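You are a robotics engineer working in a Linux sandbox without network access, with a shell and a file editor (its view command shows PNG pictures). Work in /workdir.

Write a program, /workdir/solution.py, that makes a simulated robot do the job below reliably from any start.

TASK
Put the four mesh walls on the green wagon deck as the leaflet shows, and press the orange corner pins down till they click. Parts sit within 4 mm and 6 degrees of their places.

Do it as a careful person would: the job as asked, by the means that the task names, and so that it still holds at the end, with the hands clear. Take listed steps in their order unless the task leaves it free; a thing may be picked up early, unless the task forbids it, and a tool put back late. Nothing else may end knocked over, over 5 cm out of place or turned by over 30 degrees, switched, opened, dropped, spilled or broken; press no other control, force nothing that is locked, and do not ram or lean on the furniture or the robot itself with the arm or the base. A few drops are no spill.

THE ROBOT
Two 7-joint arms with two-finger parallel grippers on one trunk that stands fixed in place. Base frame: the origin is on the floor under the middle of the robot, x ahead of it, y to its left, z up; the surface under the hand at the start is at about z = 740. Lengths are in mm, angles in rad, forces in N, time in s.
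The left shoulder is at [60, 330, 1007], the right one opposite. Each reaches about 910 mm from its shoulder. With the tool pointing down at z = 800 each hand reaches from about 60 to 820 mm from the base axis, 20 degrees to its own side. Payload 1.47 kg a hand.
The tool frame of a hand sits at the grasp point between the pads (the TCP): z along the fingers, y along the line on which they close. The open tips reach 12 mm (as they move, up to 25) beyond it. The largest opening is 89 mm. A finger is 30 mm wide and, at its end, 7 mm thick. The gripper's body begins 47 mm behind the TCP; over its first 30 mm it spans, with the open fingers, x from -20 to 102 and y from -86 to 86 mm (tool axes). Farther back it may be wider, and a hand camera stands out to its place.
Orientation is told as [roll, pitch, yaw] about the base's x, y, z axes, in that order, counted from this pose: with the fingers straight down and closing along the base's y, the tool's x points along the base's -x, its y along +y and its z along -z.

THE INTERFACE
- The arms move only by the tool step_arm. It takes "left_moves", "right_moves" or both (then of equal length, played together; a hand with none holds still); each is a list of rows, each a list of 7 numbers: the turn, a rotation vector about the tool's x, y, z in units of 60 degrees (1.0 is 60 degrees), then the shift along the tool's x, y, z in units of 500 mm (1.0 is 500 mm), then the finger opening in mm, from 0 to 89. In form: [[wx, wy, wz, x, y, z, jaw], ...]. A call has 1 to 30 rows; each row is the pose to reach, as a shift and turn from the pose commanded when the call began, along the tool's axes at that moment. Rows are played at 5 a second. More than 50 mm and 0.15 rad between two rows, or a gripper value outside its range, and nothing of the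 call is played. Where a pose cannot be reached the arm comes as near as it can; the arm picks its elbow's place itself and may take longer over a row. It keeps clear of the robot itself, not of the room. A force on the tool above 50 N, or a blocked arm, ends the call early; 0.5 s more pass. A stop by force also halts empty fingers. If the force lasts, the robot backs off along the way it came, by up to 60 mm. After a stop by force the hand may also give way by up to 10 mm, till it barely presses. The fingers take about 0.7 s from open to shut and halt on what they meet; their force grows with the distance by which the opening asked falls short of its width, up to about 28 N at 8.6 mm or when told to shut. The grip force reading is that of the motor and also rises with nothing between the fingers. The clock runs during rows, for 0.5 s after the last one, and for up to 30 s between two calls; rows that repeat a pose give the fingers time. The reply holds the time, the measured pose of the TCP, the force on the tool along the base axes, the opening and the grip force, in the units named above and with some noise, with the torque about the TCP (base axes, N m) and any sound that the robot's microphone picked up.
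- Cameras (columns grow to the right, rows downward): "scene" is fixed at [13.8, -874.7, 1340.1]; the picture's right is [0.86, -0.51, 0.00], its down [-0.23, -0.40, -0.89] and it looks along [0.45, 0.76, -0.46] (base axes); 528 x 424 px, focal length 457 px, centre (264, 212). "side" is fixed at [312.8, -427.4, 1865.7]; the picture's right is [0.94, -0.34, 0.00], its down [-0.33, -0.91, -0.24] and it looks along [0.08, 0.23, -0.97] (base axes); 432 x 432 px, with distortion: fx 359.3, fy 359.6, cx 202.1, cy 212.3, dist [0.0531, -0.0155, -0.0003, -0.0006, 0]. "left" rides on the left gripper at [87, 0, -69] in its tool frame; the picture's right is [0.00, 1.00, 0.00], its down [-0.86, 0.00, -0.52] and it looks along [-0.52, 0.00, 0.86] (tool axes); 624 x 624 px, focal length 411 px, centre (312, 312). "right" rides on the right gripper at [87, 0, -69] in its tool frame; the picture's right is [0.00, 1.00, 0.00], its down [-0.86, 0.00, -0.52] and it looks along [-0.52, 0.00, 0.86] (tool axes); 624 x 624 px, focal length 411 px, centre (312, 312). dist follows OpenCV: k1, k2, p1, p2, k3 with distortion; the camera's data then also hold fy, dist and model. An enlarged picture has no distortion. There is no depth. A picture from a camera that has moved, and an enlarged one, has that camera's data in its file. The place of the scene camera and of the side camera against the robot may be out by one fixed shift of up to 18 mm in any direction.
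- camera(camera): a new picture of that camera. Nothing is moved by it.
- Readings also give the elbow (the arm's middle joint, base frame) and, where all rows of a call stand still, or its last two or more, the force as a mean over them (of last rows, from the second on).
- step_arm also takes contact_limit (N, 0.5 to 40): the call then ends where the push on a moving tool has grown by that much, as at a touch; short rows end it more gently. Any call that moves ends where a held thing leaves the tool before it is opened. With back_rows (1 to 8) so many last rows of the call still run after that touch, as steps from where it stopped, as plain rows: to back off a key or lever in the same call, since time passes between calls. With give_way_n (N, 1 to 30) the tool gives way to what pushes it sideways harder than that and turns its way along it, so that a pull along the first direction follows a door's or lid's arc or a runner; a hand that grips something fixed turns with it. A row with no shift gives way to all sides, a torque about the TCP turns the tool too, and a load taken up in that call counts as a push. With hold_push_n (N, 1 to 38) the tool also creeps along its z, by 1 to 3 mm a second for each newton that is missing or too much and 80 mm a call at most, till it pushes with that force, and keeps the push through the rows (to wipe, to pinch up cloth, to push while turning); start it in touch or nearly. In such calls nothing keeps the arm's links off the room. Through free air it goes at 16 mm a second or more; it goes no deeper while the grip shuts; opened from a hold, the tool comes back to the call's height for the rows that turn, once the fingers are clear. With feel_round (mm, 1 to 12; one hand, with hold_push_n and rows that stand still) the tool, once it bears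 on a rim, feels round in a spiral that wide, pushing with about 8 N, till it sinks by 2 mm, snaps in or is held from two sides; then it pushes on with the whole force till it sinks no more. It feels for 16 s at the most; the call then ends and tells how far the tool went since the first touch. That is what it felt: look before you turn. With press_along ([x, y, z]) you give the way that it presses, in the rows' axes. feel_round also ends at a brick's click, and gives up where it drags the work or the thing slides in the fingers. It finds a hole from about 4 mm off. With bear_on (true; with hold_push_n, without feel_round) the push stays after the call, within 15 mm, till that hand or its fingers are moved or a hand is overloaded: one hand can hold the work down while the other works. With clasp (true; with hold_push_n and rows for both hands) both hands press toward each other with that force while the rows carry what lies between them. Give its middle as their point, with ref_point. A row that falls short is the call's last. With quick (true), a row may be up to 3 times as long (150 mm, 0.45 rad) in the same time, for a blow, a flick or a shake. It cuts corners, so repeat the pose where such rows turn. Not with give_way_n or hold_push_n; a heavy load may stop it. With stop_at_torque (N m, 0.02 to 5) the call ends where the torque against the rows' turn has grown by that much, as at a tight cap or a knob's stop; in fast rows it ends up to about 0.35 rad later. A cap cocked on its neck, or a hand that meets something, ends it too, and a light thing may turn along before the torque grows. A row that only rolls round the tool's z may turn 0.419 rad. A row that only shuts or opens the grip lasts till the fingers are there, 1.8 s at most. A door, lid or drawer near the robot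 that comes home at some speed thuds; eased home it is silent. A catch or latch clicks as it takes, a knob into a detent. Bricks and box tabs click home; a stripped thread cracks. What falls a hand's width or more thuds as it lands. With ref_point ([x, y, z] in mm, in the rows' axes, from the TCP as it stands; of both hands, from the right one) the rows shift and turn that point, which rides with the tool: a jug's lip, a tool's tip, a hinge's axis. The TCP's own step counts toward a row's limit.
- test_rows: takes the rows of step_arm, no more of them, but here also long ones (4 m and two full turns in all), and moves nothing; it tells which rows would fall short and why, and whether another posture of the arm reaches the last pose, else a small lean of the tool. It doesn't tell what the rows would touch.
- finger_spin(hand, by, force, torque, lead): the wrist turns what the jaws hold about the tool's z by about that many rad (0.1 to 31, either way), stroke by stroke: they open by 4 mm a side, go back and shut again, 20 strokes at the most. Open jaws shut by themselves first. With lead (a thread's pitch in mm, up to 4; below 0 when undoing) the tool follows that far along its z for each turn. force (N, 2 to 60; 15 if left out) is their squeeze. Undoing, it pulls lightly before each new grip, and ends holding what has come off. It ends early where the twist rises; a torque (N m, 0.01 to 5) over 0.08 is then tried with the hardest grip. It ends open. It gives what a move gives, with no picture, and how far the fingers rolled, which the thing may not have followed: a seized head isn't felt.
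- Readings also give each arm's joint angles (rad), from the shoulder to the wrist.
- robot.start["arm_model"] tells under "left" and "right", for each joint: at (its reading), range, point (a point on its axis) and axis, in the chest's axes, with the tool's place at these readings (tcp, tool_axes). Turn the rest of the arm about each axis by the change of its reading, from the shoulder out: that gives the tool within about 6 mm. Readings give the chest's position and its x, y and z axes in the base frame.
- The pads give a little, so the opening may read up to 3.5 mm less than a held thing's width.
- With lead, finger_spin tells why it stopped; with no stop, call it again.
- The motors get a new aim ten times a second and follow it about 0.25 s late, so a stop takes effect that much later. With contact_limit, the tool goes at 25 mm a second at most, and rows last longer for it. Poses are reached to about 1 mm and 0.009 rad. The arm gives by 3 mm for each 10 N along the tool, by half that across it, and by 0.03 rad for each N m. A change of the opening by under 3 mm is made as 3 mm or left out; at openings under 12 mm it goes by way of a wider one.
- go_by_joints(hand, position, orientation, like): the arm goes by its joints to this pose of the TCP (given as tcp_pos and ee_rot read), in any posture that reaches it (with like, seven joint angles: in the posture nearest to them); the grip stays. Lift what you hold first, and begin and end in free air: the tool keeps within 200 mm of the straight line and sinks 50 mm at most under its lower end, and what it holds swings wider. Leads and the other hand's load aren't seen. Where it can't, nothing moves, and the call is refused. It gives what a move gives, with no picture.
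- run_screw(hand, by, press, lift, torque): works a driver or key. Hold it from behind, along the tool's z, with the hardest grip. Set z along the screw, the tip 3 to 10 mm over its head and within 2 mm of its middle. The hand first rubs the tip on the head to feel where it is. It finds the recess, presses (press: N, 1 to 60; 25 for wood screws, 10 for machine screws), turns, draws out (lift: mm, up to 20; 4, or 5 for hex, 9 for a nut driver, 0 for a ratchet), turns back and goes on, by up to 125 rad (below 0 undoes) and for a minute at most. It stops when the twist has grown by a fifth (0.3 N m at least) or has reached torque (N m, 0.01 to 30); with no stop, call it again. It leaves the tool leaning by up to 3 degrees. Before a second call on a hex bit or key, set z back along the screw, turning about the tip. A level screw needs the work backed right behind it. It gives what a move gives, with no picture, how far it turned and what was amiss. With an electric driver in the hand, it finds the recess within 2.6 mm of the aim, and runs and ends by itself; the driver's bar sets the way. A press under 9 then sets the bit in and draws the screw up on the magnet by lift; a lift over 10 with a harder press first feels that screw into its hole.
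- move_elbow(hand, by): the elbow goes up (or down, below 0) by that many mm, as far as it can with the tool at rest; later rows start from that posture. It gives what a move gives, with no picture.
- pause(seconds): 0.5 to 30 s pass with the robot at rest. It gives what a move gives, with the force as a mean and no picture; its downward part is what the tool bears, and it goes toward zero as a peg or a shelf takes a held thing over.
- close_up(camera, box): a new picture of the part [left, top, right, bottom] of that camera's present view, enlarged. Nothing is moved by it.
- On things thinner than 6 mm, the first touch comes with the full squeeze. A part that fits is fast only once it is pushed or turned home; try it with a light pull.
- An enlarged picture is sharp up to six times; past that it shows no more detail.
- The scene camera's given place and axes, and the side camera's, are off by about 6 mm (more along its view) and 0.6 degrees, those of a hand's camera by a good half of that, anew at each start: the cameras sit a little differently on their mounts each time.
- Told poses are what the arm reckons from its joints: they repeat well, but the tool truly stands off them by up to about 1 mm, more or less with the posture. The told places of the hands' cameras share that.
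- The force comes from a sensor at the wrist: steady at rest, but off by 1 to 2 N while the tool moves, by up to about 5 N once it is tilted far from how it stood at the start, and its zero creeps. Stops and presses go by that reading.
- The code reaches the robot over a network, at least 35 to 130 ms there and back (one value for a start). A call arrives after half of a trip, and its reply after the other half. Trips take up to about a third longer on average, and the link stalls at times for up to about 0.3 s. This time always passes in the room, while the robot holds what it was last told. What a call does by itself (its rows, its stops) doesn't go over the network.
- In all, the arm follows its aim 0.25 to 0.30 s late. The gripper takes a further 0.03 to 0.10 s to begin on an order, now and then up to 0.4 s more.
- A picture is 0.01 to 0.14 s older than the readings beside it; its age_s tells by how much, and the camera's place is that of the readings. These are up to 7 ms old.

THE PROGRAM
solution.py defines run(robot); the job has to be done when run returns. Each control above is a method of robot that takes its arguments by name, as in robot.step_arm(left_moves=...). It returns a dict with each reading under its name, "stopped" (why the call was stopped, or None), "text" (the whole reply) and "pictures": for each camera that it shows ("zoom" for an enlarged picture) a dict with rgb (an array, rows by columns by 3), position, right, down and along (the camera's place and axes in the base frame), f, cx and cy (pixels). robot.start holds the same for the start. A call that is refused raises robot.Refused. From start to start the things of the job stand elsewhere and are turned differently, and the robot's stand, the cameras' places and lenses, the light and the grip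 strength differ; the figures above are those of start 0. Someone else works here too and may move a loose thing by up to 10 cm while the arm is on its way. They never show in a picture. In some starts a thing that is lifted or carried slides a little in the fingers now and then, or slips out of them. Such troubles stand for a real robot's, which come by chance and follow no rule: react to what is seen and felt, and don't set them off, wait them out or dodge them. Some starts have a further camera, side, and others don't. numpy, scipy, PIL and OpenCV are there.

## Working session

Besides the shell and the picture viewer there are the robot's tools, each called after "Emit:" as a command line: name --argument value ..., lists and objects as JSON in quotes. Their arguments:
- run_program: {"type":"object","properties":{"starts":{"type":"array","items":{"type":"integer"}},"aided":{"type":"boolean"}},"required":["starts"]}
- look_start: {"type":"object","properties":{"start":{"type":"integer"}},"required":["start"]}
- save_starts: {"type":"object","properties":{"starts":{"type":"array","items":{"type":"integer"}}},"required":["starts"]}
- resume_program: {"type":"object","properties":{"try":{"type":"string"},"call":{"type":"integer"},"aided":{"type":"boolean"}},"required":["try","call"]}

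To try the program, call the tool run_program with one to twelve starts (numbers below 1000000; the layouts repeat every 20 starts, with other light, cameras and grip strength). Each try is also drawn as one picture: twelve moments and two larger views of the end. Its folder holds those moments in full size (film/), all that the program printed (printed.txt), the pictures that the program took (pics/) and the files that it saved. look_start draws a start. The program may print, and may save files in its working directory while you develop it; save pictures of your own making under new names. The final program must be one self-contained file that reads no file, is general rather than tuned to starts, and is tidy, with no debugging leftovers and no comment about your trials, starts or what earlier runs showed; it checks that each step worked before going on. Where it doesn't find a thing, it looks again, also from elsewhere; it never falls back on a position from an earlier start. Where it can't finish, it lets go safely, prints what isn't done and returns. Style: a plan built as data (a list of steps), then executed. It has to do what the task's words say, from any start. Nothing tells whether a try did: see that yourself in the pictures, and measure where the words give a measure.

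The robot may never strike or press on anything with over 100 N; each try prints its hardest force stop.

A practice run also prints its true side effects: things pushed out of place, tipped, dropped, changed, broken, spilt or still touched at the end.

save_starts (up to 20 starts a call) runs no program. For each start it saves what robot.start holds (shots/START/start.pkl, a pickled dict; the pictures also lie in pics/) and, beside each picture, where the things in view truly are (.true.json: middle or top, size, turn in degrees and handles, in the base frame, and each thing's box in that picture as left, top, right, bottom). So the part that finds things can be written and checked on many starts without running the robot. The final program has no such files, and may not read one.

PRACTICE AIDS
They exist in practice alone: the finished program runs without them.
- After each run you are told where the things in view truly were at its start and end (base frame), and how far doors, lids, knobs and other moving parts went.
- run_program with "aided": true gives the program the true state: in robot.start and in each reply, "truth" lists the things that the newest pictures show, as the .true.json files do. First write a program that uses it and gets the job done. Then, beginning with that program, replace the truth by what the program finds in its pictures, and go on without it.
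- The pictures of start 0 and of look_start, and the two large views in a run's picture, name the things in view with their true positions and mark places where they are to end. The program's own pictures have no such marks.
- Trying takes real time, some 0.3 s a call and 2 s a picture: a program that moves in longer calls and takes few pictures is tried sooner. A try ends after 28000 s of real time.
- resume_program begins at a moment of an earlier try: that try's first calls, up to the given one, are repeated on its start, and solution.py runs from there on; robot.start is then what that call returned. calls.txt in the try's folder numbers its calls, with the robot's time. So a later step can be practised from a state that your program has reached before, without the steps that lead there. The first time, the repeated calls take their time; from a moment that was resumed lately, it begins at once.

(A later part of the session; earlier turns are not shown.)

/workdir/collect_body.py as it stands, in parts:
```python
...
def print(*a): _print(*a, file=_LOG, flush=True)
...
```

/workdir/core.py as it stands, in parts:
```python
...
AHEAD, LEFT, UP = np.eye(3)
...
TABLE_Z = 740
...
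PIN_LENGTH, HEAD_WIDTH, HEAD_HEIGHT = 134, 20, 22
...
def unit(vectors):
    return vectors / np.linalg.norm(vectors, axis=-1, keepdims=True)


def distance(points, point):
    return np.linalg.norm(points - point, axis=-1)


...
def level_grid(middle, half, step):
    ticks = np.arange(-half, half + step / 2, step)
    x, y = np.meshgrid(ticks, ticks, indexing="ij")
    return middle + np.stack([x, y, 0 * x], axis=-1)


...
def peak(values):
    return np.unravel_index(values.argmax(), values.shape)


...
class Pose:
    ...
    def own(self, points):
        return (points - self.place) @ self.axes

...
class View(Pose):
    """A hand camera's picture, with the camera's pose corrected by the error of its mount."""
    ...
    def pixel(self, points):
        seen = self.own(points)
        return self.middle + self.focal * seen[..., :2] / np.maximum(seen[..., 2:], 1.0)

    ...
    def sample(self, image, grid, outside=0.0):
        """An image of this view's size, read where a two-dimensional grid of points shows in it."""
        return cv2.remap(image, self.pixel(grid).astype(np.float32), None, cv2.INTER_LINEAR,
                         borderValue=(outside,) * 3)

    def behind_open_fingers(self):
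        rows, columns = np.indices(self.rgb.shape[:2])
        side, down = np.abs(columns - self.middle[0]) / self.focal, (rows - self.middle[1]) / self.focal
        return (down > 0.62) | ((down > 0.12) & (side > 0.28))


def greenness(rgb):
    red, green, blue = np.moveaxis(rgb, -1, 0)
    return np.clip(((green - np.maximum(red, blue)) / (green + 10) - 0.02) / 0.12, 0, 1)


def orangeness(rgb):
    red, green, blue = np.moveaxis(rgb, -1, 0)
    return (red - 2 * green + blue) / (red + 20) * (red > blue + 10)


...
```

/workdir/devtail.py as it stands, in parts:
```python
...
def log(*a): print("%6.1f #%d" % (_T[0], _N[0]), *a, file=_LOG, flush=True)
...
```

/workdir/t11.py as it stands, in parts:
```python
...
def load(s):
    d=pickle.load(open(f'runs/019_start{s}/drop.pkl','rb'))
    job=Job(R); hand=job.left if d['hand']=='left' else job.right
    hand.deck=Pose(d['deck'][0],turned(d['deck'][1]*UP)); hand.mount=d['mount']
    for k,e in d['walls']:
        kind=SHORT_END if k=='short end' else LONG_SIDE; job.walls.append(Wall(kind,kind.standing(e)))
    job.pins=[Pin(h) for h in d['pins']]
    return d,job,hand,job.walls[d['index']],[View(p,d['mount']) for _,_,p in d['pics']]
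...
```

Emit:
run_program --starts '[0,2,5,6,9,12,14,16]' --aided true

```text
start 0: the program ran to its end; ended at 676 s after 435 calls; force stops 0; side effects: wg pin on the floor; picture: runs/027_start0/film.png
truly, at the start (base frame, mm): short mesh end middle [419.0, 185.0, 811.0], turned 0.0 degrees; long mesh side middle [601.0, 120.0, 811.0], turned -90.0 degrees; short mesh end middle [419.0, -385.0, 811.0], turned 0.0 degrees; long mesh side middle [601.0, -320.0, 811.0], turned -90.0 degrees; corner pin middle [358.0, 265.0, 819.0], turned -90.0 degrees; corner pin middle [448.0, 265.0, 819.0], turned -90.0 degrees; corner pin middle [358.0, -465.0, 819.0], turned -90.0 degrees; corner pin middle [448.0, -465.0, 819.0], turned -90.0 degrees; wagon deck middle [424.0, -100.0, 762.0], turned -90.0 degrees; wagon bed kit board middle [453.0, -100.0, 768.0], turned -90.0 degrees
truly, at the end (base frame, mm): short mesh end middle [424.0, 100.0, 813.0], turned 0.0 degrees; long mesh side middle [309.0, -100.0, 813.0], turned -90.0 degrees; short mesh end middle [425.0, -300.0, 813.0], turned 0.0 degrees; long mesh side middle [539.0, -100.0, 813.0], turned -90.0 degrees; corner pin middle [422.0, 197.0, 759.0], turned -129.0 degrees; corner pin middle [538.0, 100.0, 891.0], turned -74.0 degrees; corner pin middle [230.0, -492.0, 7.0], turned 3.0 degrees; corner pin middle [534.0, -314.0, 830.0], turned -95.0 degrees
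the left short end: it slipped out of the fingers
left mode 0.47 k 0.00 call 298 [([-3.0, 297.0, -13.0], 86)]
left mode 0.45 k 0.96 call 327 [([113.0, 200.0, 119.0], 1)]
right mode 0.95 k 0.50 call 356 [([-194.0, -392.0, -764.0], 86)]
right mode 0.71 k 0.79 call 386 [([110.0, -214.0, 59.0], 12)]
The wagon bed is assembled.

start 2: the program ran to its end; ended at 496 s after 344 calls; force stops 0; side effects: none; picture: runs/027_start2/film.png
truly, at the start (base frame, mm): short mesh end middle [369.0, 285.0, 811.0], turned 0.0 degrees; long mesh side middle [551.0, 220.0, 811.0], turned -90.0 degrees; short mesh end middle [369.0, -285.0, 811.0], turned 0.0 degrees; long mesh side middle [551.0, -220.0, 811.0], turned -90.0 degrees; corner pin middle [308.0, 365.0, 819.0], turned -90.0 degrees; corner pin middle [398.0, 365.0, 819.0], turned -90.0 degrees; corner pin middle [308.0, -365.0, 819.0], turned -90.0 degrees; corner pin middle [398.0, -365.0, 819.0], turned -90.0 degrees; wagon deck middle [374.0, 0.0, 762.0], turned -90.0 degrees; wagon bed kit board middle [403.0, 0.0, 768.0], turned -90.0 degrees
truly, at the end (base frame, mm): short mesh end middle [374.0, 200.0, 813.0], turned 0.0 degrees; long mesh side middle [489.0, 1.0, 813.0], turned -90.0 degrees; short mesh end middle [375.0, -200.0, 813.0], turned 0.0 degrees; long mesh side middle [259.0, 1.0, 813.0], turned -90.0 degrees; corner pin middle [308.0, 365.0, 819.0], turned -106.0 degrees; corner pin middle [529.0, 254.0, 755.0], turned 73.0 degrees; corner pin middle [342.0, -289.0, 759.0], turned -29.0 degrees; corner pin middle [399.0, -366.0, 819.0], turned -92.0 degrees
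left mode 0.08 k 0.23 call 199 [([-68.0, 364.0, 47.0], 1)]
left mode 0.97 k 0.42 call 230 [([153.0, 253.0, -17.0], 90)]
right mode 0.85 k 0.15 call 262 [([-33.0, -289.0, -13.0], 86)]
right mode 0.15 k 0.87 call 295 [([24.0, -366.0, 47.0], 1)]
The wagon bed is assembled.

start 5: the program ran to its end; ended at 490 s after 338 calls; force stops 0; side effects: wg pin on the floor; picture: runs/027_start5/film.png
truly, at the start (base frame, mm): short mesh end middle [419.0, 385.0, 811.0], turned 0.0 degrees; long mesh side middle [601.0, 320.0, 811.0], turned -90.0 degrees; short mesh end middle [419.0, -185.0, 811.0], turned 0.0 degrees; long mesh side middle [601.0, -120.0, 811.0], turned -90.0 degrees; corner pin middle [358.0, 465.0, 819.0], turned -90.0 degrees; corner pin middle [448.0, 465.0, 819.0], turned -90.0 degrees; corner pin middle [358.0, -265.0, 819.0], turned -90.0 degrees; corner pin middle [448.0, -265.0, 819.0], turned -90.0 degrees; wagon deck middle [424.0, 100.0, 762.0], turned -90.0 degrees; wagon bed kit board middle [453.0, 100.0, 768.0], turned -90.0 degrees
truly, at the end (base frame, mm): short mesh end middle [424.0, 301.0, 813.0], turned 0.0 degrees; long mesh side middle [539.0, 100.0, 813.0], turned -90.0 degrees; short mesh end middle [424.0, -100.0, 813.0], turned 0.0 degrees; long mesh side middle [309.0, 101.0, 813.0], turned -90.0 degrees; corner pin middle [228.0, 462.0, 7.0], turned -152.0 degrees; corner pin middle [448.0, 464.0, 819.0], turned -93.0 degrees; corner pin middle [299.0, -86.0, 922.0], turned -83.0 degrees; corner pin middle [557.0, -164.0, 759.0], turned -85.0 degrees
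left mode 0.72 k 0.43 call 200 [([-195.0, 362.0, -765.0], 86)]
left mode 0.49 k 0.07 call 231 [([25.0, 364.0, 47.0], 1)]
right mode 0.46 k 0.96 call 260 [([-123.0, -186.0, 149.0], 16)]
right mode 0.49 k 0.36 call 289 [([135.0, -264.0, -14.0], 86)]
The wagon bed is assembled.

start 6: the program ran to its end; ended at 526 s after 343 calls; force stops 0; side effects: none; picture: runs/027_start6/film.png
truly, at the start (base frame, mm): short mesh end middle [369.0, 385.0, 811.0], turned 0.0 degrees; long mesh side middle [551.0, 320.0, 811.0], turned -90.0 degrees; short mesh end middle [369.0, -185.0, 811.0], turned 0.0 degrees; long mesh side middle [551.0, -120.0, 811.0], turned -90.0 degrees; corner pin middle [308.0, 465.0, 819.0], turned -90.0 degrees; corner pin middle [398.0, 465.0, 819.0], turned -90.0 degrees; corner pin middle [308.0, -265.0, 819.0], turned -90.0 degrees; corner pin middle [398.0, -265.0, 819.0], turned -90.0 degrees; wagon deck middle [374.0, 100.0, 762.0], turned -90.0 degrees; wagon bed kit board middle [403.0, 100.0, 768.0], turned -90.0 degrees
truly, at the end (base frame, mm): short mesh end middle [374.0, 301.0, 813.0], turned 0.0 degrees; long mesh side middle [489.0, 100.0, 813.0], turned -90.0 degrees; short mesh end middle [375.0, -100.0, 813.0], turned 0.0 degrees; long mesh side middle [259.0, 100.0, 813.0], turned -90.0 degrees; corner pin middle [239.0, 381.0, 755.0], turned 101.0 degrees; corner pin middle [399.0, 465.0, 819.0], turned -97.0 degrees; corner pin middle [308.0, -266.0, 819.0], turned -87.0 degrees; corner pin middle [398.0, -265.0, 819.0], turned -74.0 degrees
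left mode 0.99 k 0.32 call 216 [([-134.0, 281.0, -17.0], 97)]
left mode 0.18 k 0.16 call 246 [([26.0, 365.0, 47.0], 1)]
right mode 0.49 k 0.03 call 275 [([-65.0, -367.0, 47.0], 1)]
right mode 0.03 k 0.23 call 305 []
The wagon bed is assembled.

start 9: the program ran to its end; ended at 506 s after 332 calls; force stops 0; side effects: none; picture: runs/027_start9/film.png
truly, at the start (base frame, mm): short mesh end middle [369.0, 185.0, 811.0], turned 0.0 degrees; long mesh side middle [551.0, 120.0, 811.0], turned -90.0 degrees; short mesh end middle [369.0, -385.0, 811.0], turned 0.0 degrees; long mesh side middle [551.0, -320.0, 811.0], turned -90.0 degrees; corner pin middle [308.0, 265.0, 819.0], turned -90.0 degrees; corner pin middle [398.0, 265.0, 819.0], turned -90.0 degrees; corner pin middle [308.0, -465.0, 819.0], turned -90.0 degrees; corner pin middle [398.0, -465.0, 819.0], turned -90.0 degrees; wagon deck middle [374.0, -100.0, 762.0], turned -90.0 degrees; wagon bed kit board middle [403.0, -100.0, 768.0], turned -90.0 degrees
truly, at the end (base frame, mm): short mesh end middle [374.0, 100.0, 813.0], turned 0.0 degrees; long mesh side middle [259.0, -100.0, 813.0], turned -90.0 degrees; short mesh end middle [375.0, -300.0, 813.0], turned 0.0 degrees; long mesh side middle [489.0, -99.0, 813.0], turned -90.0 degrees; corner pin middle [275.0, 147.0, 808.0], turned -86.0 degrees; corner pin middle [527.0, 225.0, 755.0], turned 80.0 degrees; corner pin middle [309.0, -465.0, 819.0], turned -93.0 degrees; corner pin middle [489.0, -297.0, 892.0], turned -83.0 degrees
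left mode 0.34 k 0.35 call 191 [([-99.0, 246.0, 36.0], 33)]
left mode 0.56 k 0.50 call 221 [([153.0, 324.0, -17.0], 90)]
right mode 0.77 k 0.08 call 251 [([-65.0, -367.0, 47.0], 1)]
right mode 0.27 k 0.99 call 283 [([115.0, -199.0, 120.0], 4)]
The wagon bed is assembled.

start 12: the program ran to its end; ended at 530 s after 365 calls; force stops 0; side effects: wg pin is still touched; picture: runs/027_start12/film.png
truly, at the start (base frame, mm): short mesh end middle [369.0, 335.0, 811.0], turned 0.0 degrees; long mesh side middle [551.0, 270.0, 811.0], turned -90.0 degrees; short mesh end middle [369.0, -235.0, 811.0], turned 0.0 degrees; long mesh side middle [551.0, -170.0, 811.0], turned -90.0 degrees; corner pin middle [308.0, 415.0, 819.0], turned -90.0 degrees; corner pin middle [398.0, 415.0, 819.0], turned -90.0 degrees; corner pin middle [308.0, -315.0, 819.0], turned -90.0 degrees; corner pin middle [398.0, -315.0, 819.0], turned -90.0 degrees; wagon deck middle [374.0, 50.0, 762.0], turned -90.0 degrees; wagon bed kit board middle [403.0, 50.0, 768.0], turned -90.0 degrees
truly, at the end (base frame, mm): short mesh end middle [374.0, 250.0, 813.0], turned 0.0 degrees; long mesh side middle [489.0, 50.0, 813.0], turned -90.0 degrees; short mesh end middle [375.0, -150.0, 813.0], turned 0.0 degrees; long mesh side middle [259.0, 51.0, 813.0], turned -90.0 degrees; corner pin middle [307.0, 415.0, 819.0], turned -68.0 degrees; corner pin middle [419.0, 319.0, 759.0], turned 27.0 degrees; corner pin middle [156.0, -133.0, 747.0], turned -88.0 degrees; corner pin middle [547.0, -130.0, 760.0], turned 68.0 degrees
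the right short end: it slipped out of the fingers
left mode 0.09 k 0.95 call 219 [([-65.0, 365.0, 47.0], 1)]
left mode 0.35 k 0.79 call 251 [([47.0, 269.0, -13.0], 86)]
right mode 0.26 k 0.90 call 284 [([-218.0, -185.0, -25.0], 86)]
right mode 0.27 k 0.80 call 316 [([173.0, -182.0, -12.0], 99)]
The wagon bed is assembled.

start 14: the program ran to its end; ended at 485 s after 334 calls; force stops 0; side effects: none; picture: runs/027_start14/film.png
truly, at the start (base frame, mm): short mesh end middle [469.0, 335.0, 811.0], turned 0.0 degrees; long mesh side middle [651.0, 270.0, 811.0], turned -90.0 degrees; short mesh end middle [469.0, -235.0, 811.0], turned 0.0 degrees; long mesh side middle [651.0, -170.0, 811.0], turned -90.0 degrees; corner pin middle [408.0, 415.0, 819.0], turned -90.0 degrees; corner pin middle [498.0, 415.0, 819.0], turned -90.0 degrees; corner pin middle [408.0, -315.0, 819.0], turned -90.0 degrees; corner pin middle [498.0, -315.0, 819.0], turned -90.0 degrees; wagon deck middle [474.0, 50.0, 762.0], turned -90.0 degrees; wagon bed kit board middle [503.0, 50.0, 768.0], turned -90.0 degrees
truly, at the end (base frame, mm): short mesh end middle [474.0, 250.0, 813.0], turned 0.0 degrees; long mesh side middle [589.0, 51.0, 813.0], turned -90.0 degrees; short mesh end middle [475.0, -150.0, 813.0], turned 0.0 degrees; long mesh side middle [359.0, 50.0, 813.0], turned -90.0 degrees; corner pin middle [374.0, 293.0, 811.0], turned -88.0 degrees; corner pin middle [498.0, 414.0, 819.0], turned -113.0 degrees; corner pin middle [401.0, -231.0, 774.0], turned 156.0 degrees; corner pin middle [498.0, -314.0, 819.0], turned -82.0 degrees
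left mode 0.45 k 0.41 call 198 [([-100.0, 242.0, 39.0], 29)]
left mode 0.10 k 0.70 call 226 [([24.0, 364.0, 47.0], 1)]
right mode 0.65 k 0.10 call 256 [([-74.0, -279.0, 2.0], 102)]
right mode 0.18 k 0.11 call 285 [([23.0, -362.0, 47.0], 1)]
The wagon bed is assembled.

start 16: the program ran to its end; ended at 509 s after 345 calls; force stops 0; side effects: wg pin on the floor; picture: runs/027_start16/film.png
truly, at the start (base frame, mm): short mesh end middle [469.0, 235.0, 811.0], turned 0.0 degrees; long mesh side middle [651.0, 170.0, 811.0], turned -90.0 degrees; short mesh end middle [469.0, -335.0, 811.0], turned 0.0 degrees; long mesh side middle [651.0, -270.0, 811.0], turned -90.0 degrees; corner pin middle [408.0, 315.0, 819.0], turned -90.0 degrees; corner pin middle [498.0, 315.0, 819.0], turned -90.0 degrees; corner pin middle [408.0, -415.0, 819.0], turned -90.0 degrees; corner pin middle [498.0, -415.0, 819.0], turned -90.0 degrees; wagon deck middle [474.0, -50.0, 762.0], turned -90.0 degrees; wagon bed kit board middle [503.0, -50.0, 768.0], turned -90.0 degrees
truly, at the end (base frame, mm): short mesh end middle [474.0, 150.0, 813.0], turned 0.0 degrees; long mesh side middle [359.0, -50.0, 813.0], turned -90.0 degrees; short mesh end middle [474.0, -250.0, 813.0], turned 0.0 degrees; long mesh side middle [589.0, -50.0, 813.0], turned -90.0 degrees; corner pin middle [361.0, 243.0, 759.0], turned -132.0 degrees; corner pin middle [497.0, 315.0, 819.0], turned -100.0 degrees; corner pin middle [270.0, 11.0, 7.0], turned 174.0 degrees; corner pin middle [499.0, -415.0, 819.0], turned -125.0 degrees
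left mode 0.50 k 0.80 call 214 [([-113.0, 293.0, -13.0], 86)]
left mode 0.41 k 0.05 call 248 [([23.0, 365.0, 47.0], 1)]
right mode 0.46 k 0.99 call 277 [([-204.0, 61.0, -765.0], 86)]
right mode 0.54 k 0.02 call 307 []
The wagon bed is assembled.
```

```bash
cd /workdir && cp core.py v/core_v3.py
cat > t13.py <<'E'
import pickle, time, glob, core
from core import *
np.set_printoptions(suppress=True, precision=1, linewidth=200)
def view(p, mount):
    p=dict(p); p['rgb']=cv2.imdecode(p['rgb'],1); return View(p,mount)
def cases():
    for s in (0,2,5,6,9,12,14,16):
        D=pickle.load(open(f'runs/027_start{s}/pindrops.pkl','rb'))
        for i,d in enumerate(D['drops']):
            yield s,i,D,d
if __name__=='__main__':
    from PIL import Image
    ims=[]
    for s,i,D,d in cases():
        if 'pics' not in d or d['truth']['tilt']<10 or d['truth']['centre'][2]<700: continue
        v=view(d['pics'][2][0],d['mount']); u=v.pixel(np.array(d['truth']['centre']))
        ims.append(Image.fromarray(v.rgb.astype(np.uint8)).crop((u[0]-130,u[1]-130,u[0]+130,u[1]+130))); print(s,i,d['truth'],d['call'])
    W=Image.new('RGB',(1300,780))
    for k,im in enumerate(ims): W.paste(im,(k%5*260,k//5*260))
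    W.save('v/a.png')
E
python3 t13.py
```

```text
0 0 {'centre': [422.0, 197.0, 759.0], 'yaw': -129.0, 'tilt': 86} 298
0 3 {'centre': [534.0, -314.0, 830.0], 'yaw': -95.0, 'tilt': 12} 386
2 1 {'centre': [529.0, 254.0, 755.0], 'yaw': 73.0, 'tilt': 90} 230
2 2 {'centre': [342.0, -289.0, 759.0], 'yaw': -29.0, 'tilt': 86} 262
5 2 {'centre': [299.0, -86.0, 922.0], 'yaw': -83.0, 'tilt': 16} 260
5 3 {'centre': [557.0, -164.0, 759.0], 'yaw': -85.0, 'tilt': 86} 289
6 0 {'centre': [239.0, 381.0, 755.0], 'yaw': 101.0, 'tilt': 97} 216
9 0 {'centre': [275.0, 147.0, 808.0], 'yaw': -86.0, 'tilt': 33} 191
9 1 {'centre': [527.0, 225.0, 755.0], 'yaw': 80.0, 'tilt': 90} 221
12 1 {'centre': [419.0, 319.0, 759.0], 'yaw': 26.0, 'tilt': 86} 251
12 2 {'centre': [156.0, -133.0, 747.0], 'yaw': -89.0, 'tilt': 86} 284
12 3 {'centre': [547.0, -130.0, 760.0], 'yaw': 68.0, 'tilt': 99} 316
14 0 {'centre': [374.0, 292.0, 811.0], 'yaw': -87.0, 'tilt': 29} 198
14 2 {'centre': [401.0, -231.0, 774.0], 'yaw': 156.0, 'tilt': 102} 256
16 0 {'centre': [361.0, 243.0, 759.0], 'yaw': -135.0, 'tilt': 86} 214
```

View /workdir/v/a.png

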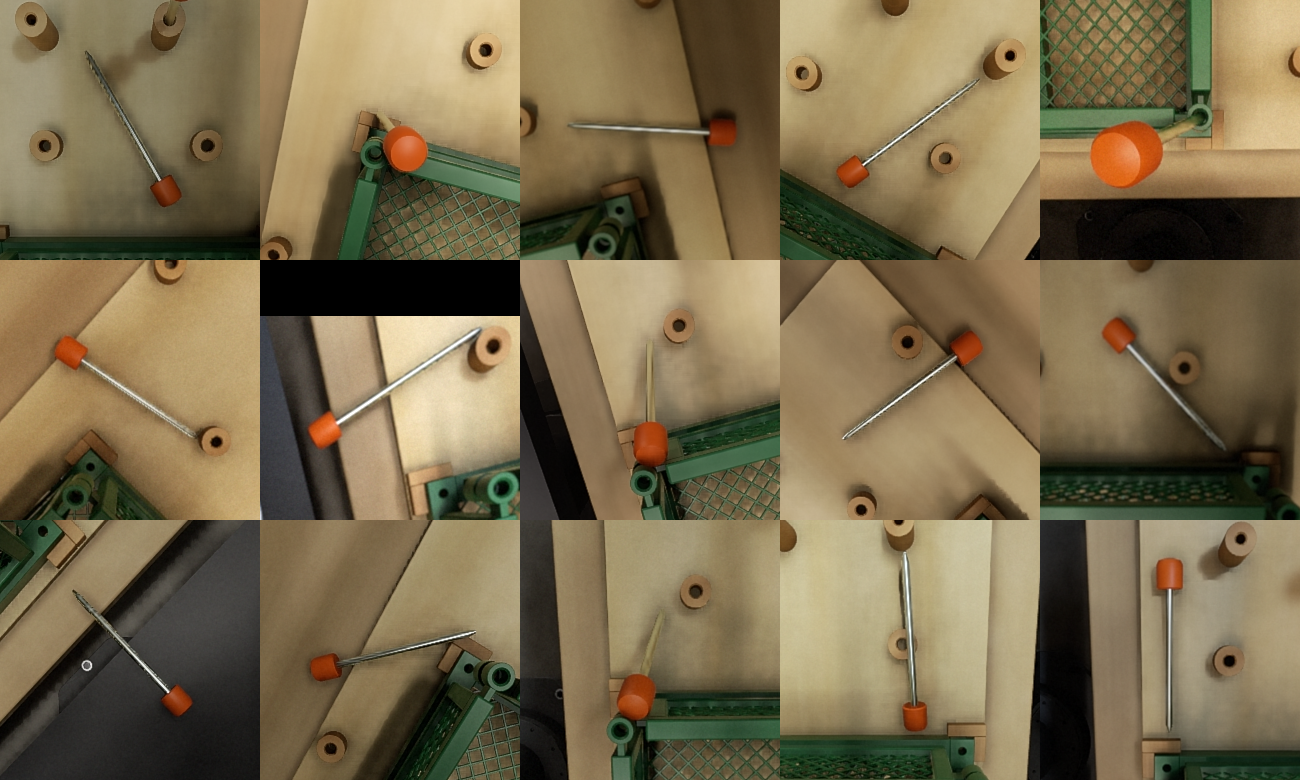

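```bash
cd /workdir && cat > t14.py <<'E'
from t13 import *
def head_paint(view, known):
    """How orange a view is, leaving out the heads at the known places."""
    paint = np.clip((orangeness(view.rgb) - 0.1) / 0.1, 0, 1).astype(np.float32)
    for head in known:
        depth = view.own(head)[2]
        if depth > HEAD_WIDTH:
            cv2.circle(paint, view.pixel(head).round().astype(int).tolist(), int(view.focal * HEAD_WIDTH / depth), np.nan, -1)
    return np.where(view.behind_open_fingers(), np.nan, paint).astype(np.float32)
def share(views, images, grid):
    seen = np.array([view.sample(image, grid, np.nan) for view, image in zip(views, images)])
    return np.nansum(seen, axis=0) / np.maximum(np.isfinite(seen).sum(axis=0), 3)
def fit_head(views, near, known):
    images = [head_paint(view, known) for view in views]
    for half, step in ((240, 4.0), (24, 1.0)):
        grid = np.array([level_grid(near + height * UP, half, step) for height in np.arange(-min(half,160), min(half,160), step)])
        solid = ndimage.gaussian_filter([share(views, images, level) for level in grid], 7 / step)
        near = grid[peak(solid)]
    return near, solid.max()
def shaft_scores(views, head, directions, k=0.1, out=1.0):
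    points = head + directions[:, None] * np.linspace(16, 116, 20)[:, None]
    total = count = 0
    for view in views:
        shade = np.where(view.behind_open_fingers()[..., None], np.nan, np.log(cv2.GaussianBlur(view.rgb, (0, 0), 0.7) + 12))
        across = unit(np.cross(directions[:, None], points - view.place))
        contrast = np.min([distance(*(view.sample(shade, points + side * across * r, np.nan) for r in (3-out, 3+out))) for side in (-1, 1)], axis=0)
        v = contrast / (contrast + k) * (1 - view.sample(greenness(view.rgb), points))
        total += np.nansum(v, axis=1); count += np.isfinite(v).sum(axis=1)
    return total / np.maximum(count, 40)
if __name__=='__main__':
  rng=np.random.default_rng(0); dirs=unit(rng.normal(size=(20000,3)))
  for s,i,D,d in cases():
    if 'pics' not in d or d['truth']['centre'][2]<700: continue
    c=np.array(d['truth']['centre'])
    if d['truth']['tilt']<3 and s>2: continue
    views=[view(p,d['mount']) for p,_ in d['pics']]
    t=time.time(); known=[]
    for _ in range(4):
        head,sc=fit_head(views,c,known)
        if abs(distance(head,c)-56)<8: break
        known.append(head)
    t1=time.time()-t; true=unit(c-head); res=[]
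    for k,out in ((0.1,1.0),(0.3,1.0),(0.1,1.5),(0.05,1.0)):
        S=shaft_scores(views,head,dirs,k,out); b=dirs[S.argmax()]
        res.append('%5.1f %.2f/%.2f'%(np.degrees(np.arccos(b@true)),S.max(),S[dirs@b<0.98].max()))
    print(s,i,'tilt',d['truth']['tilt'],'head',head,'%.2f d=%.1f'%(sc,distance(head,c)),'tilt %.0f'%np.degrees(np.arccos(-true[2])),' | '.join(res),'%.1fs %.1fs'%(t1,time.time()-t))
E
python3 t14.py
```

```text
0 0 tilt 86 head [451. 150. 762.] 0.71 d=55.3 tilt 87   1.5 0.61/0.53 |   1.5 0.37/0.30 |  12.7 0.66/0.65 |   1.5 0.75/0.68 0.3s 3.1s
0 1 tilt 1 head [370. -92. 707.] 0.06 d=314.6 tilt 126  23.3 0.47/0.45 |  24.0 0.27/0.26 |  23.3 0.56/0.53 |  24.3 0.60/0.58 1.2s 3.7s
0 3 tilt 12 head [ 525. -308.  882.] 0.72 d=53.1 tilt 12   0.5 0.59/0.53 |   0.5 0.42/0.35 |   0.5 0.62/0.57 |   0.5 0.68/0.64 0.3s 2.9s
2 0 tilt 1 head [309. 365. 870.] 0.61 d=51.0 tilt 1   6.1 0.49/0.42 |   6.1 0.28/0.26 |   3.7 0.57/0.47 |   6.1 0.63/0.52 0.3s 2.9s
2 1 tilt 90 head [584. 239. 753.] 0.75 d=57.0 tilt 92   3.8 0.63/0.57 |   3.8 0.38/0.33 |   4.5 0.72/0.63 |   3.8 0.77/0.71 0.3s 2.7s
2 2 tilt 86 head [ 366. -238.  762.] 0.71 d=56.4 tilt 87   3.0 0.65/0.53 |   3.0 0.40/0.31 |   1.7 0.70/0.63 |   3.0 0.78/0.66 0.2s 2.6s
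2 3 tilt 1 head [ 400. -366.  871.] 0.64 d=52.0 tilt 1 151.4 0.53/0.48 | 151.4 0.35/0.28 | 151.4 0.57/0.55 | 151.4 0.62/0.61 0.6s 3.3s
5 2 tilt 16 head [273. -13. 738.] 0.13 d=199.7 tilt 157  14.6 0.42/0.40 |  15.1 0.27/0.24 |  14.7 0.47/0.46 |  90.5 0.54/0.53 1.0s 3.4s
5 3 tilt 86 head [ 611. -152.  760.] 0.74 d=55.3 tilt 89   2.3 0.69/0.63 |   2.3 0.45/0.40 |   2.3 0.74/0.70 |   2.3 0.81/0.76 0.3s 2.8s
6 0 tilt 97 head [185. 368. 744.] 0.79 d=56.6 tilt 101  86.0 0.69/0.69 |  71.0 0.47/0.45 |  85.7 0.76/0.76 |  86.0 0.81/0.79 0.2s 2.6s
9 0 tilt 33 head [268. 119. 855.] 0.72 d=55.2 tilt 32   1.0 0.58/0.53 | 150.7 0.38/0.36 |   1.0 0.64/0.58 |   1.0 0.71/0.63 0.3s 2.8s
9 1 tilt 90 head [581. 217. 752.] 0.77 d=54.7 tilt 93   3.1 0.61/0.56 |   3.1 0.37/0.36 |   1.3 0.70/0.67 |   1.3 0.75/0.73 0.2s 2.8s
9 3 tilt 4 head [ 243. -508.  736.] 0.08 d=359.7 tilt 116 142.7 0.36/0.34 | 142.7 0.23/0.21 | 142.7 0.40/0.38 | 142.7 0.41/0.41 1.1s 3.7s
12 1 tilt 86 head [380. 359. 765.] 0.72 d=56.2 tilt 84   1.1 0.74/0.65 |   1.1 0.51/0.42 |   1.1 0.81/0.72 |   1.1 0.84/0.76 0.3s 2.7s
12 2 tilt 86 head [  99. -131.  749.] 0.76 d=57.1 tilt 88   0.7 0.78/0.60 |   0.7 0.60/0.41 |   0.7 0.84/0.68 |   0.7 0.87/0.72 0.3s 2.7s
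12 3 tilt 99 head [586. -91. 748.] 0.74 d=56.4 tilt 102   2.0 0.68/0.64 |   2.0 0.44/0.41 |   2.0 0.73/0.71 |   2.0 0.80/0.76 0.3s 2.7s
14 0 tilt 29 head [367. 267. 856.] 0.61 d=52.0 tilt 30   0.5 0.54/0.50 |   0.5 0.31/0.31 |   0.5 0.59/0.55 |   0.7 0.69/0.61 0.3s 2.6s
14 2 tilt 102 head [ 397. -177.  761.] 0.71 d=55.7 tilt 104  10.6 0.75/0.65 |  10.6 0.53/0.44 |  10.6 0.78/0.71 |  10.6 0.85/0.75 0.3s 2.7s
16 0 tilt 86 head [361. 298. 762.] 0.69 d=55.1 tilt 87   1.4 0.64/0.58 |   1.4 0.39/0.34 |   1.4 0.71/0.65 |   1.4 0.77/0.72 0.3s 2.8s
```

```bash
cd /workdir && cat > t15.py <<'E'
from t14 import *
import os
if not os.path.exists('v/pins.pkl'):
    out=[]
    for s,i,D,d in cases():
        if 'pics' not in d or d['truth']['centre'][2]<700: continue
        c=np.array(d['truth']['centre']); views=[view(p,d['mount']) for p,_ in d['pics']]; known=[]
        for _ in range(4):
            head,sc=fit_head(views,c,known)
            if abs(distance(head,c)-56)<8: out.append((s,i,d['truth']['tilt'],c,head,d['pics'],d['mount'])); break
            known.append(head)
    pickle.dump(out,open('v/pins.pkl','wb'))
DATA=pickle.load(open('v/pins.pkl','rb'))
def profiles(views, head, directions, offs, w):
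    points = head + directions[:, None] * np.linspace(16, 116, 20)[:, None]; P=[]
    for view in views:
        shade=np.log(cv2.GaussianBlur(view.rgb, (0, 0), 0.7) + 12); shade=shade-(1-w)*shade.mean(-1,keepdims=True)
        shade = np.where(view.behind_open_fingers()[..., None], np.nan, shade).astype(np.float32)
        across = unit(np.cross(directions[:, None], points - view.place))
        P.append([view.sample(shade, points + across * r, np.nan) for r in offs])
    return np.moveaxis(np.array(P),1,0)
if __name__=='__main__':
  rng=np.random.default_rng(0); dirs=unit(rng.normal(size=(8000,3)))
  for s,i,tilt,c,head,pics,mount in DATA:
    views=[view(p,mount) for p,_ in pics]; true=unit(c-head); res=[]
    dd=np.vstack([dirs,unit(true+rng.normal(0,0.03,(100,3)))]); dd=dd[head[2]+120*dd[:,2]>TABLE_Z-5]
    for w in (1,0.3,0.1):
        l,a,m,b,r=profiles(views,head,dd,(-4.5,-1.7,0,1.7,4.5),w)
        inner=(a+m+b)/3
        for mode in (0,1):
            if mode==0: v=np.minimum(distance(inner,l),distance(inner,r))-0.5*distance(l,r)
            else: v=((inner-l)*(inner-r)).sum(-1); v=np.sign(v)*np.sqrt(np.abs(v))
            v=v/(np.abs(v)+0.05)
            S=np.nansum(v,axis=(0,2))/np.maximum(np.isfinite(v).sum(axis=(0,2)),40); b_=dd[S.argmax()]
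            res.append('%5.1f %.2f/%.2f'%(np.degrees(np.arccos(min(1,b_@true))),S[dd@true>0.995].max(),S[dd@true<0.985].max()))
    print('%2d %d %3d'%(s,i,tilt),' | '.join(res))
E
python3 t15.py
```

```text
 0 0  86   7.5 0.25/0.15 |   5.9 0.50/0.33 |   2.6 0.48/0.24 |   1.7 0.75/0.40 |   3.2 0.59/0.31 |   1.4 0.74/0.47
 0 3  12 151.8 -0.16/0.39 | 165.3 0.17/0.52 |  73.4 0.00/0.35 |  73.4 0.16/0.45 |  73.4 0.09/0.33 |  73.4 0.14/0.44
 2 0   1   2.0 0.23/0.14 | 176.4 0.31/0.38 |   1.5 0.22/0.14 | 176.4 0.29/0.32 |   1.5 0.25/0.15 |   1.5 0.32/0.31
 2 1  90   2.6 0.65/0.17 |   2.2 0.81/0.57 |   1.4 0.71/0.24 |   3.0 0.81/0.44 |   1.4 0.74/0.27 |   1.4 0.80/0.37
 2 2  86   4.6 0.28/0.13 |   4.4 0.60/0.46 |   3.5 0.56/0.22 |   2.5 0.78/0.48 |   1.3 0.69/0.26 |   2.5 0.77/0.46
 2 3   1 176.5 0.26/0.37 | 176.1 0.35/0.44 | 149.5 0.30/0.38 | 176.1 0.40/0.42 | 149.5 0.29/0.38 | 176.1 0.41/0.41
 5 1   1   0.2 0.37/0.30 |   0.8 0.49/0.32 |   0.1 0.39/0.28 |   0.1 0.48/0.34 |   0.1 0.37/0.29 |   0.1 0.48/0.36
 5 3  86   2.3 0.32/0.13 |   1.3 0.63/0.57 |   1.7 0.67/0.18 |   0.7 0.82/0.43 |   1.3 0.72/0.21 |   1.3 0.80/0.37
 6 0  97   6.6 0.51/0.48 |   1.4 0.67/0.63 |   6.6 0.52/0.55 |  10.4 0.74/0.74 |   1.8 0.63/0.59 |   2.7 0.77/0.73
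 6 1   1 176.0 0.29/0.32 | 176.0 0.40/0.47 |   1.4 0.31/0.22 | 176.0 0.42/0.45 |   1.4 0.31/0.23 | 176.0 0.42/0.46
 6 2   1   1.0 0.26/0.23 | 179.0 0.43/0.46 |   1.0 0.28/0.25 |   0.7 0.47/0.40 | 148.9 0.26/0.26 |   0.7 0.46/0.41
 9 0  33 148.2 0.14/0.19 | 149.0 0.33/0.36 |   0.7 0.33/0.22 |   1.1 0.50/0.30 |   0.7 0.40/0.27 |   0.7 0.56/0.44
 9 1  90   4.6 0.56/0.31 |   8.6 0.73/0.49 |   1.8 0.71/0.27 |   1.0 0.79/0.46 |   1.3 0.74/0.23 |   1.0 0.78/0.42
12 0   1 174.0 0.11/0.32 | 175.5 0.24/0.41 | 174.0 0.19/0.32 | 175.5 0.25/0.41 | 174.0 0.22/0.32 | 175.5 0.29/0.40
12 1  86   1.8 0.30/0.25 |   2.5 0.84/0.59 |   2.3 0.65/0.39 |   2.3 0.85/0.52 |   2.3 0.76/0.47 |   2.3 0.83/0.51
12 2  86   2.1 0.89/0.30 |   2.3 0.95/0.46 |   0.5 0.84/0.33 |   0.5 0.88/0.45 |   0.5 0.72/0.31 |   0.5 0.76/0.39
12 3  99  15.3 0.14/0.19 |   8.1 0.49/0.50 |   1.8 0.47/0.39 |   1.0 0.77/0.53 |   0.9 0.69/0.39 |   1.0 0.80/0.54
14 0  29  94.1 -0.13/0.15 | 147.8 0.12/0.38 | 136.4 0.15/0.26 | 147.8 0.23/0.32 |   0.7 0.28/0.23 |   0.7 0.43/0.39
14 1   1 177.2 0.28/0.35 | 177.2 0.35/0.43 | 177.2 0.28/0.35 | 177.2 0.34/0.41 | 177.2 0.26/0.37 | 176.4 0.34/0.41
14 2 102  18.2 0.10/0.33 |  18.2 0.31/0.51 |  18.2 0.22/0.29 |   4.9 0.55/0.41 |   2.5 0.47/0.29 |   1.4 0.78/0.49
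16 0  86  82.9 0.03/0.21 |   5.1 0.38/0.28 |   5.8 0.27/0.27 |   1.8 0.63/0.33 |   1.3 0.40/0.28 |   0.7 0.69/0.37
16 1   1   0.6 0.35/0.15 |   0.5 0.49/0.26 |   0.6 0.36/0.13 |   0.6 0.44/0.25 |   0.6 0.33/0.15 |   0.6 0.45/0.26
```

```bash
cd /workdir && cat > t16.py <<'E'
from t15 import *
def scores(views, head, directions, w, k, gpen, outer=4.5):
    points = head + directions[:, None] * np.linspace(16, 116, 20)[:, None]; V=[]
    for view in views:
        shade=np.log(cv2.GaussianBlur(view.rgb, (0, 0), 0.7) + 12); shade=shade-(1-w)*shade.mean(-1,keepdims=True)
        shade = np.where(view.behind_open_fingers()[..., None], np.nan, shade).astype(np.float32)
        across = unit(np.cross(directions[:, None], points - view.place))
        left,*core,right=(view.sample(shade, points + across * r, np.nan) for r in (-outer,-1.7,0,1.7,outer))
        core=np.mean(core,axis=0)
        v=((core-left)*(core-right)).sum(-1); v=v/(np.abs(v)+k*k)
        g=view.sample(greenness(view.rgb),points)
        V.append(v*(1-g)-gpen*g)
    V=np.array(V)
    return np.nansum(V,axis=(0,2))/np.maximum(np.isfinite(V).sum(axis=(0,2)),40)
if __name__=='__main__':
  rng=np.random.default_rng(0); dirs=unit(rng.normal(size=(8000,3)))
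  for s,i,tilt,c,head,pics,mount in DATA:
    views=[view(p,mount) for p,_ in pics]; true=unit(c-head); res=[]
    dd=np.vstack([dirs,unit(true+rng.normal(0,0.03,(100,3)))]); dd=dd[(head[2]+120*dd[:,2]>TABLE_Z-5)&(dd[:,2]<0.5)]
    for w,k,gpen,o in ((0.1,0.05,0,4.5),(0.1,0.03,0,4.5),(0.1,0.1,0,4.5),(0.2,0.05,0,4.5),(0.1,0.05,0,5.5),(0.0,0.05,0,4.5)):
        S=scores(views,head,dd,w,k,gpen,o); b_=dd[S.argmax()]
        res.append('%5.1f %.2f/%.2f'%(np.degrees(np.arccos(min(1,b_@true))),S[dd@true>0.995].max(),S[dd@true<0.97].max()))
    print('%2d %d %3d'%(s,i,tilt),' | '.join(res))
E
python3 t16.py
```

```text
 0 0  86   0.9 0.86/0.36 |   0.4 0.93/0.40 |   1.4 0.64/0.25 |   0.9 0.87/0.40 |   0.9 0.85/0.41 |   0.9 0.85/0.38
 0 3  12  50.1 0.26/0.39 |  50.1 0.28/0.43 |  50.1 0.22/0.30 |  50.1 0.26/0.39 |  49.4 0.31/0.43 |  50.1 0.28/0.39
 2 0   1   1.5 0.36/0.25 |   1.5 0.41/0.26 |   1.5 0.27/0.19 |   2.0 0.36/0.24 |   2.5 0.45/0.27 |   1.5 0.37/0.25
 2 1  90   1.4 0.94/0.29 |   1.4 0.98/0.29 |   1.4 0.80/0.28 |   1.4 0.94/0.37 |   1.4 0.94/0.46 |   1.4 0.94/0.28
 2 2  86   2.5 0.92/0.44 |   2.5 0.97/0.50 |   2.5 0.74/0.33 |   2.5 0.92/0.45 |   2.5 0.91/0.57 |   2.5 0.92/0.44
 2 3   1   0.4 0.47/0.23 |   0.7 0.55/0.22 |   0.4 0.32/0.21 |   0.7 0.47/0.22 |   1.3 0.62/0.27 |   0.4 0.47/0.23
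 5 1   1   0.8 0.57/0.32 |   1.1 0.63/0.32 |   0.8 0.40/0.28 |   0.8 0.57/0.32 |   0.6 0.68/0.34 |   0.8 0.56/0.32
 5 3  86   1.3 0.93/0.35 |   1.3 0.97/0.47 |   1.3 0.80/0.26 |   0.7 0.94/0.41 |   1.3 0.93/0.49 |   1.3 0.92/0.32
 6 0  97   2.7 0.91/0.61 |   2.7 0.96/0.66 |   2.7 0.72/0.47 |   2.7 0.91/0.58 |   1.8 0.91/0.68 |   1.8 0.91/0.63
 6 1   1   1.4 0.48/0.22 |   1.4 0.57/0.22 |   1.4 0.31/0.21 |   1.4 0.49/0.22 |   0.7 0.64/0.27 |   1.4 0.48/0.22
 6 2   1   0.9 0.55/0.28 |   0.7 0.62/0.28 |   0.9 0.38/0.26 |   0.9 0.55/0.26 |   0.4 0.65/0.31 |   0.9 0.55/0.28
 9 0  33   0.4 0.63/0.33 |   0.7 0.77/0.39 |   0.4 0.38/0.21 |   0.7 0.58/0.31 |   0.7 0.67/0.28 |   1.2 0.63/0.33
 9 1  90   1.0 0.93/0.39 |   1.0 0.97/0.43 |   1.0 0.77/0.30 |   1.0 0.93/0.39 |   1.0 0.92/0.52 |   1.0 0.93/0.38
12 0   1   0.2 0.33/0.27 |   0.3 0.38/0.26 |  36.5 0.23/0.24 |   2.9 0.29/0.25 |   2.9 0.39/0.32 |   0.3 0.35/0.27
12 1  86   2.3 0.96/0.49 |   2.3 0.98/0.49 |   2.3 0.85/0.45 |   2.3 0.96/0.50 |   2.3 0.95/0.55 |   2.3 0.95/0.50
12 2  86   0.5 0.89/0.45 |   0.5 0.95/0.49 |   0.5 0.70/0.36 |   0.5 0.95/0.49 |   0.5 0.89/0.47 |   0.7 0.56/0.21
12 3  99   1.0 0.94/0.64 |   1.7 0.97/0.66 |   1.0 0.80/0.54 |   1.0 0.94/0.63 |   1.0 0.94/0.76 |   1.0 0.94/0.64
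14 0  29   0.7 0.48/0.35 |   1.4 0.60/0.40 |   0.7 0.28/0.24 |   0.7 0.38/0.35 |   1.4 0.60/0.32 |   1.4 0.53/0.35
14 1   1   0.9 0.36/0.25 |   0.9 0.44/0.26 |   0.9 0.23/0.22 |   0.9 0.36/0.25 |   1.4 0.50/0.29 |   0.9 0.36/0.26
14 2 102   1.4 0.89/0.54 |   1.4 0.94/0.57 |   1.4 0.73/0.42 |   1.4 0.77/0.46 |   1.4 0.88/0.68 |   1.4 0.90/0.50
16 0  86   0.4 0.82/0.39 |   0.4 0.93/0.44 |   0.7 0.56/0.26 |   0.7 0.81/0.35 |   0.7 0.83/0.45 |   0.4 0.83/0.40
16 1   1   0.6 0.51/0.29 |   0.6 0.59/0.28 |   0.6 0.35/0.26 |   0.6 0.53/0.27 |   0.5 0.59/0.34 |   0.6 0.50/0.30
```

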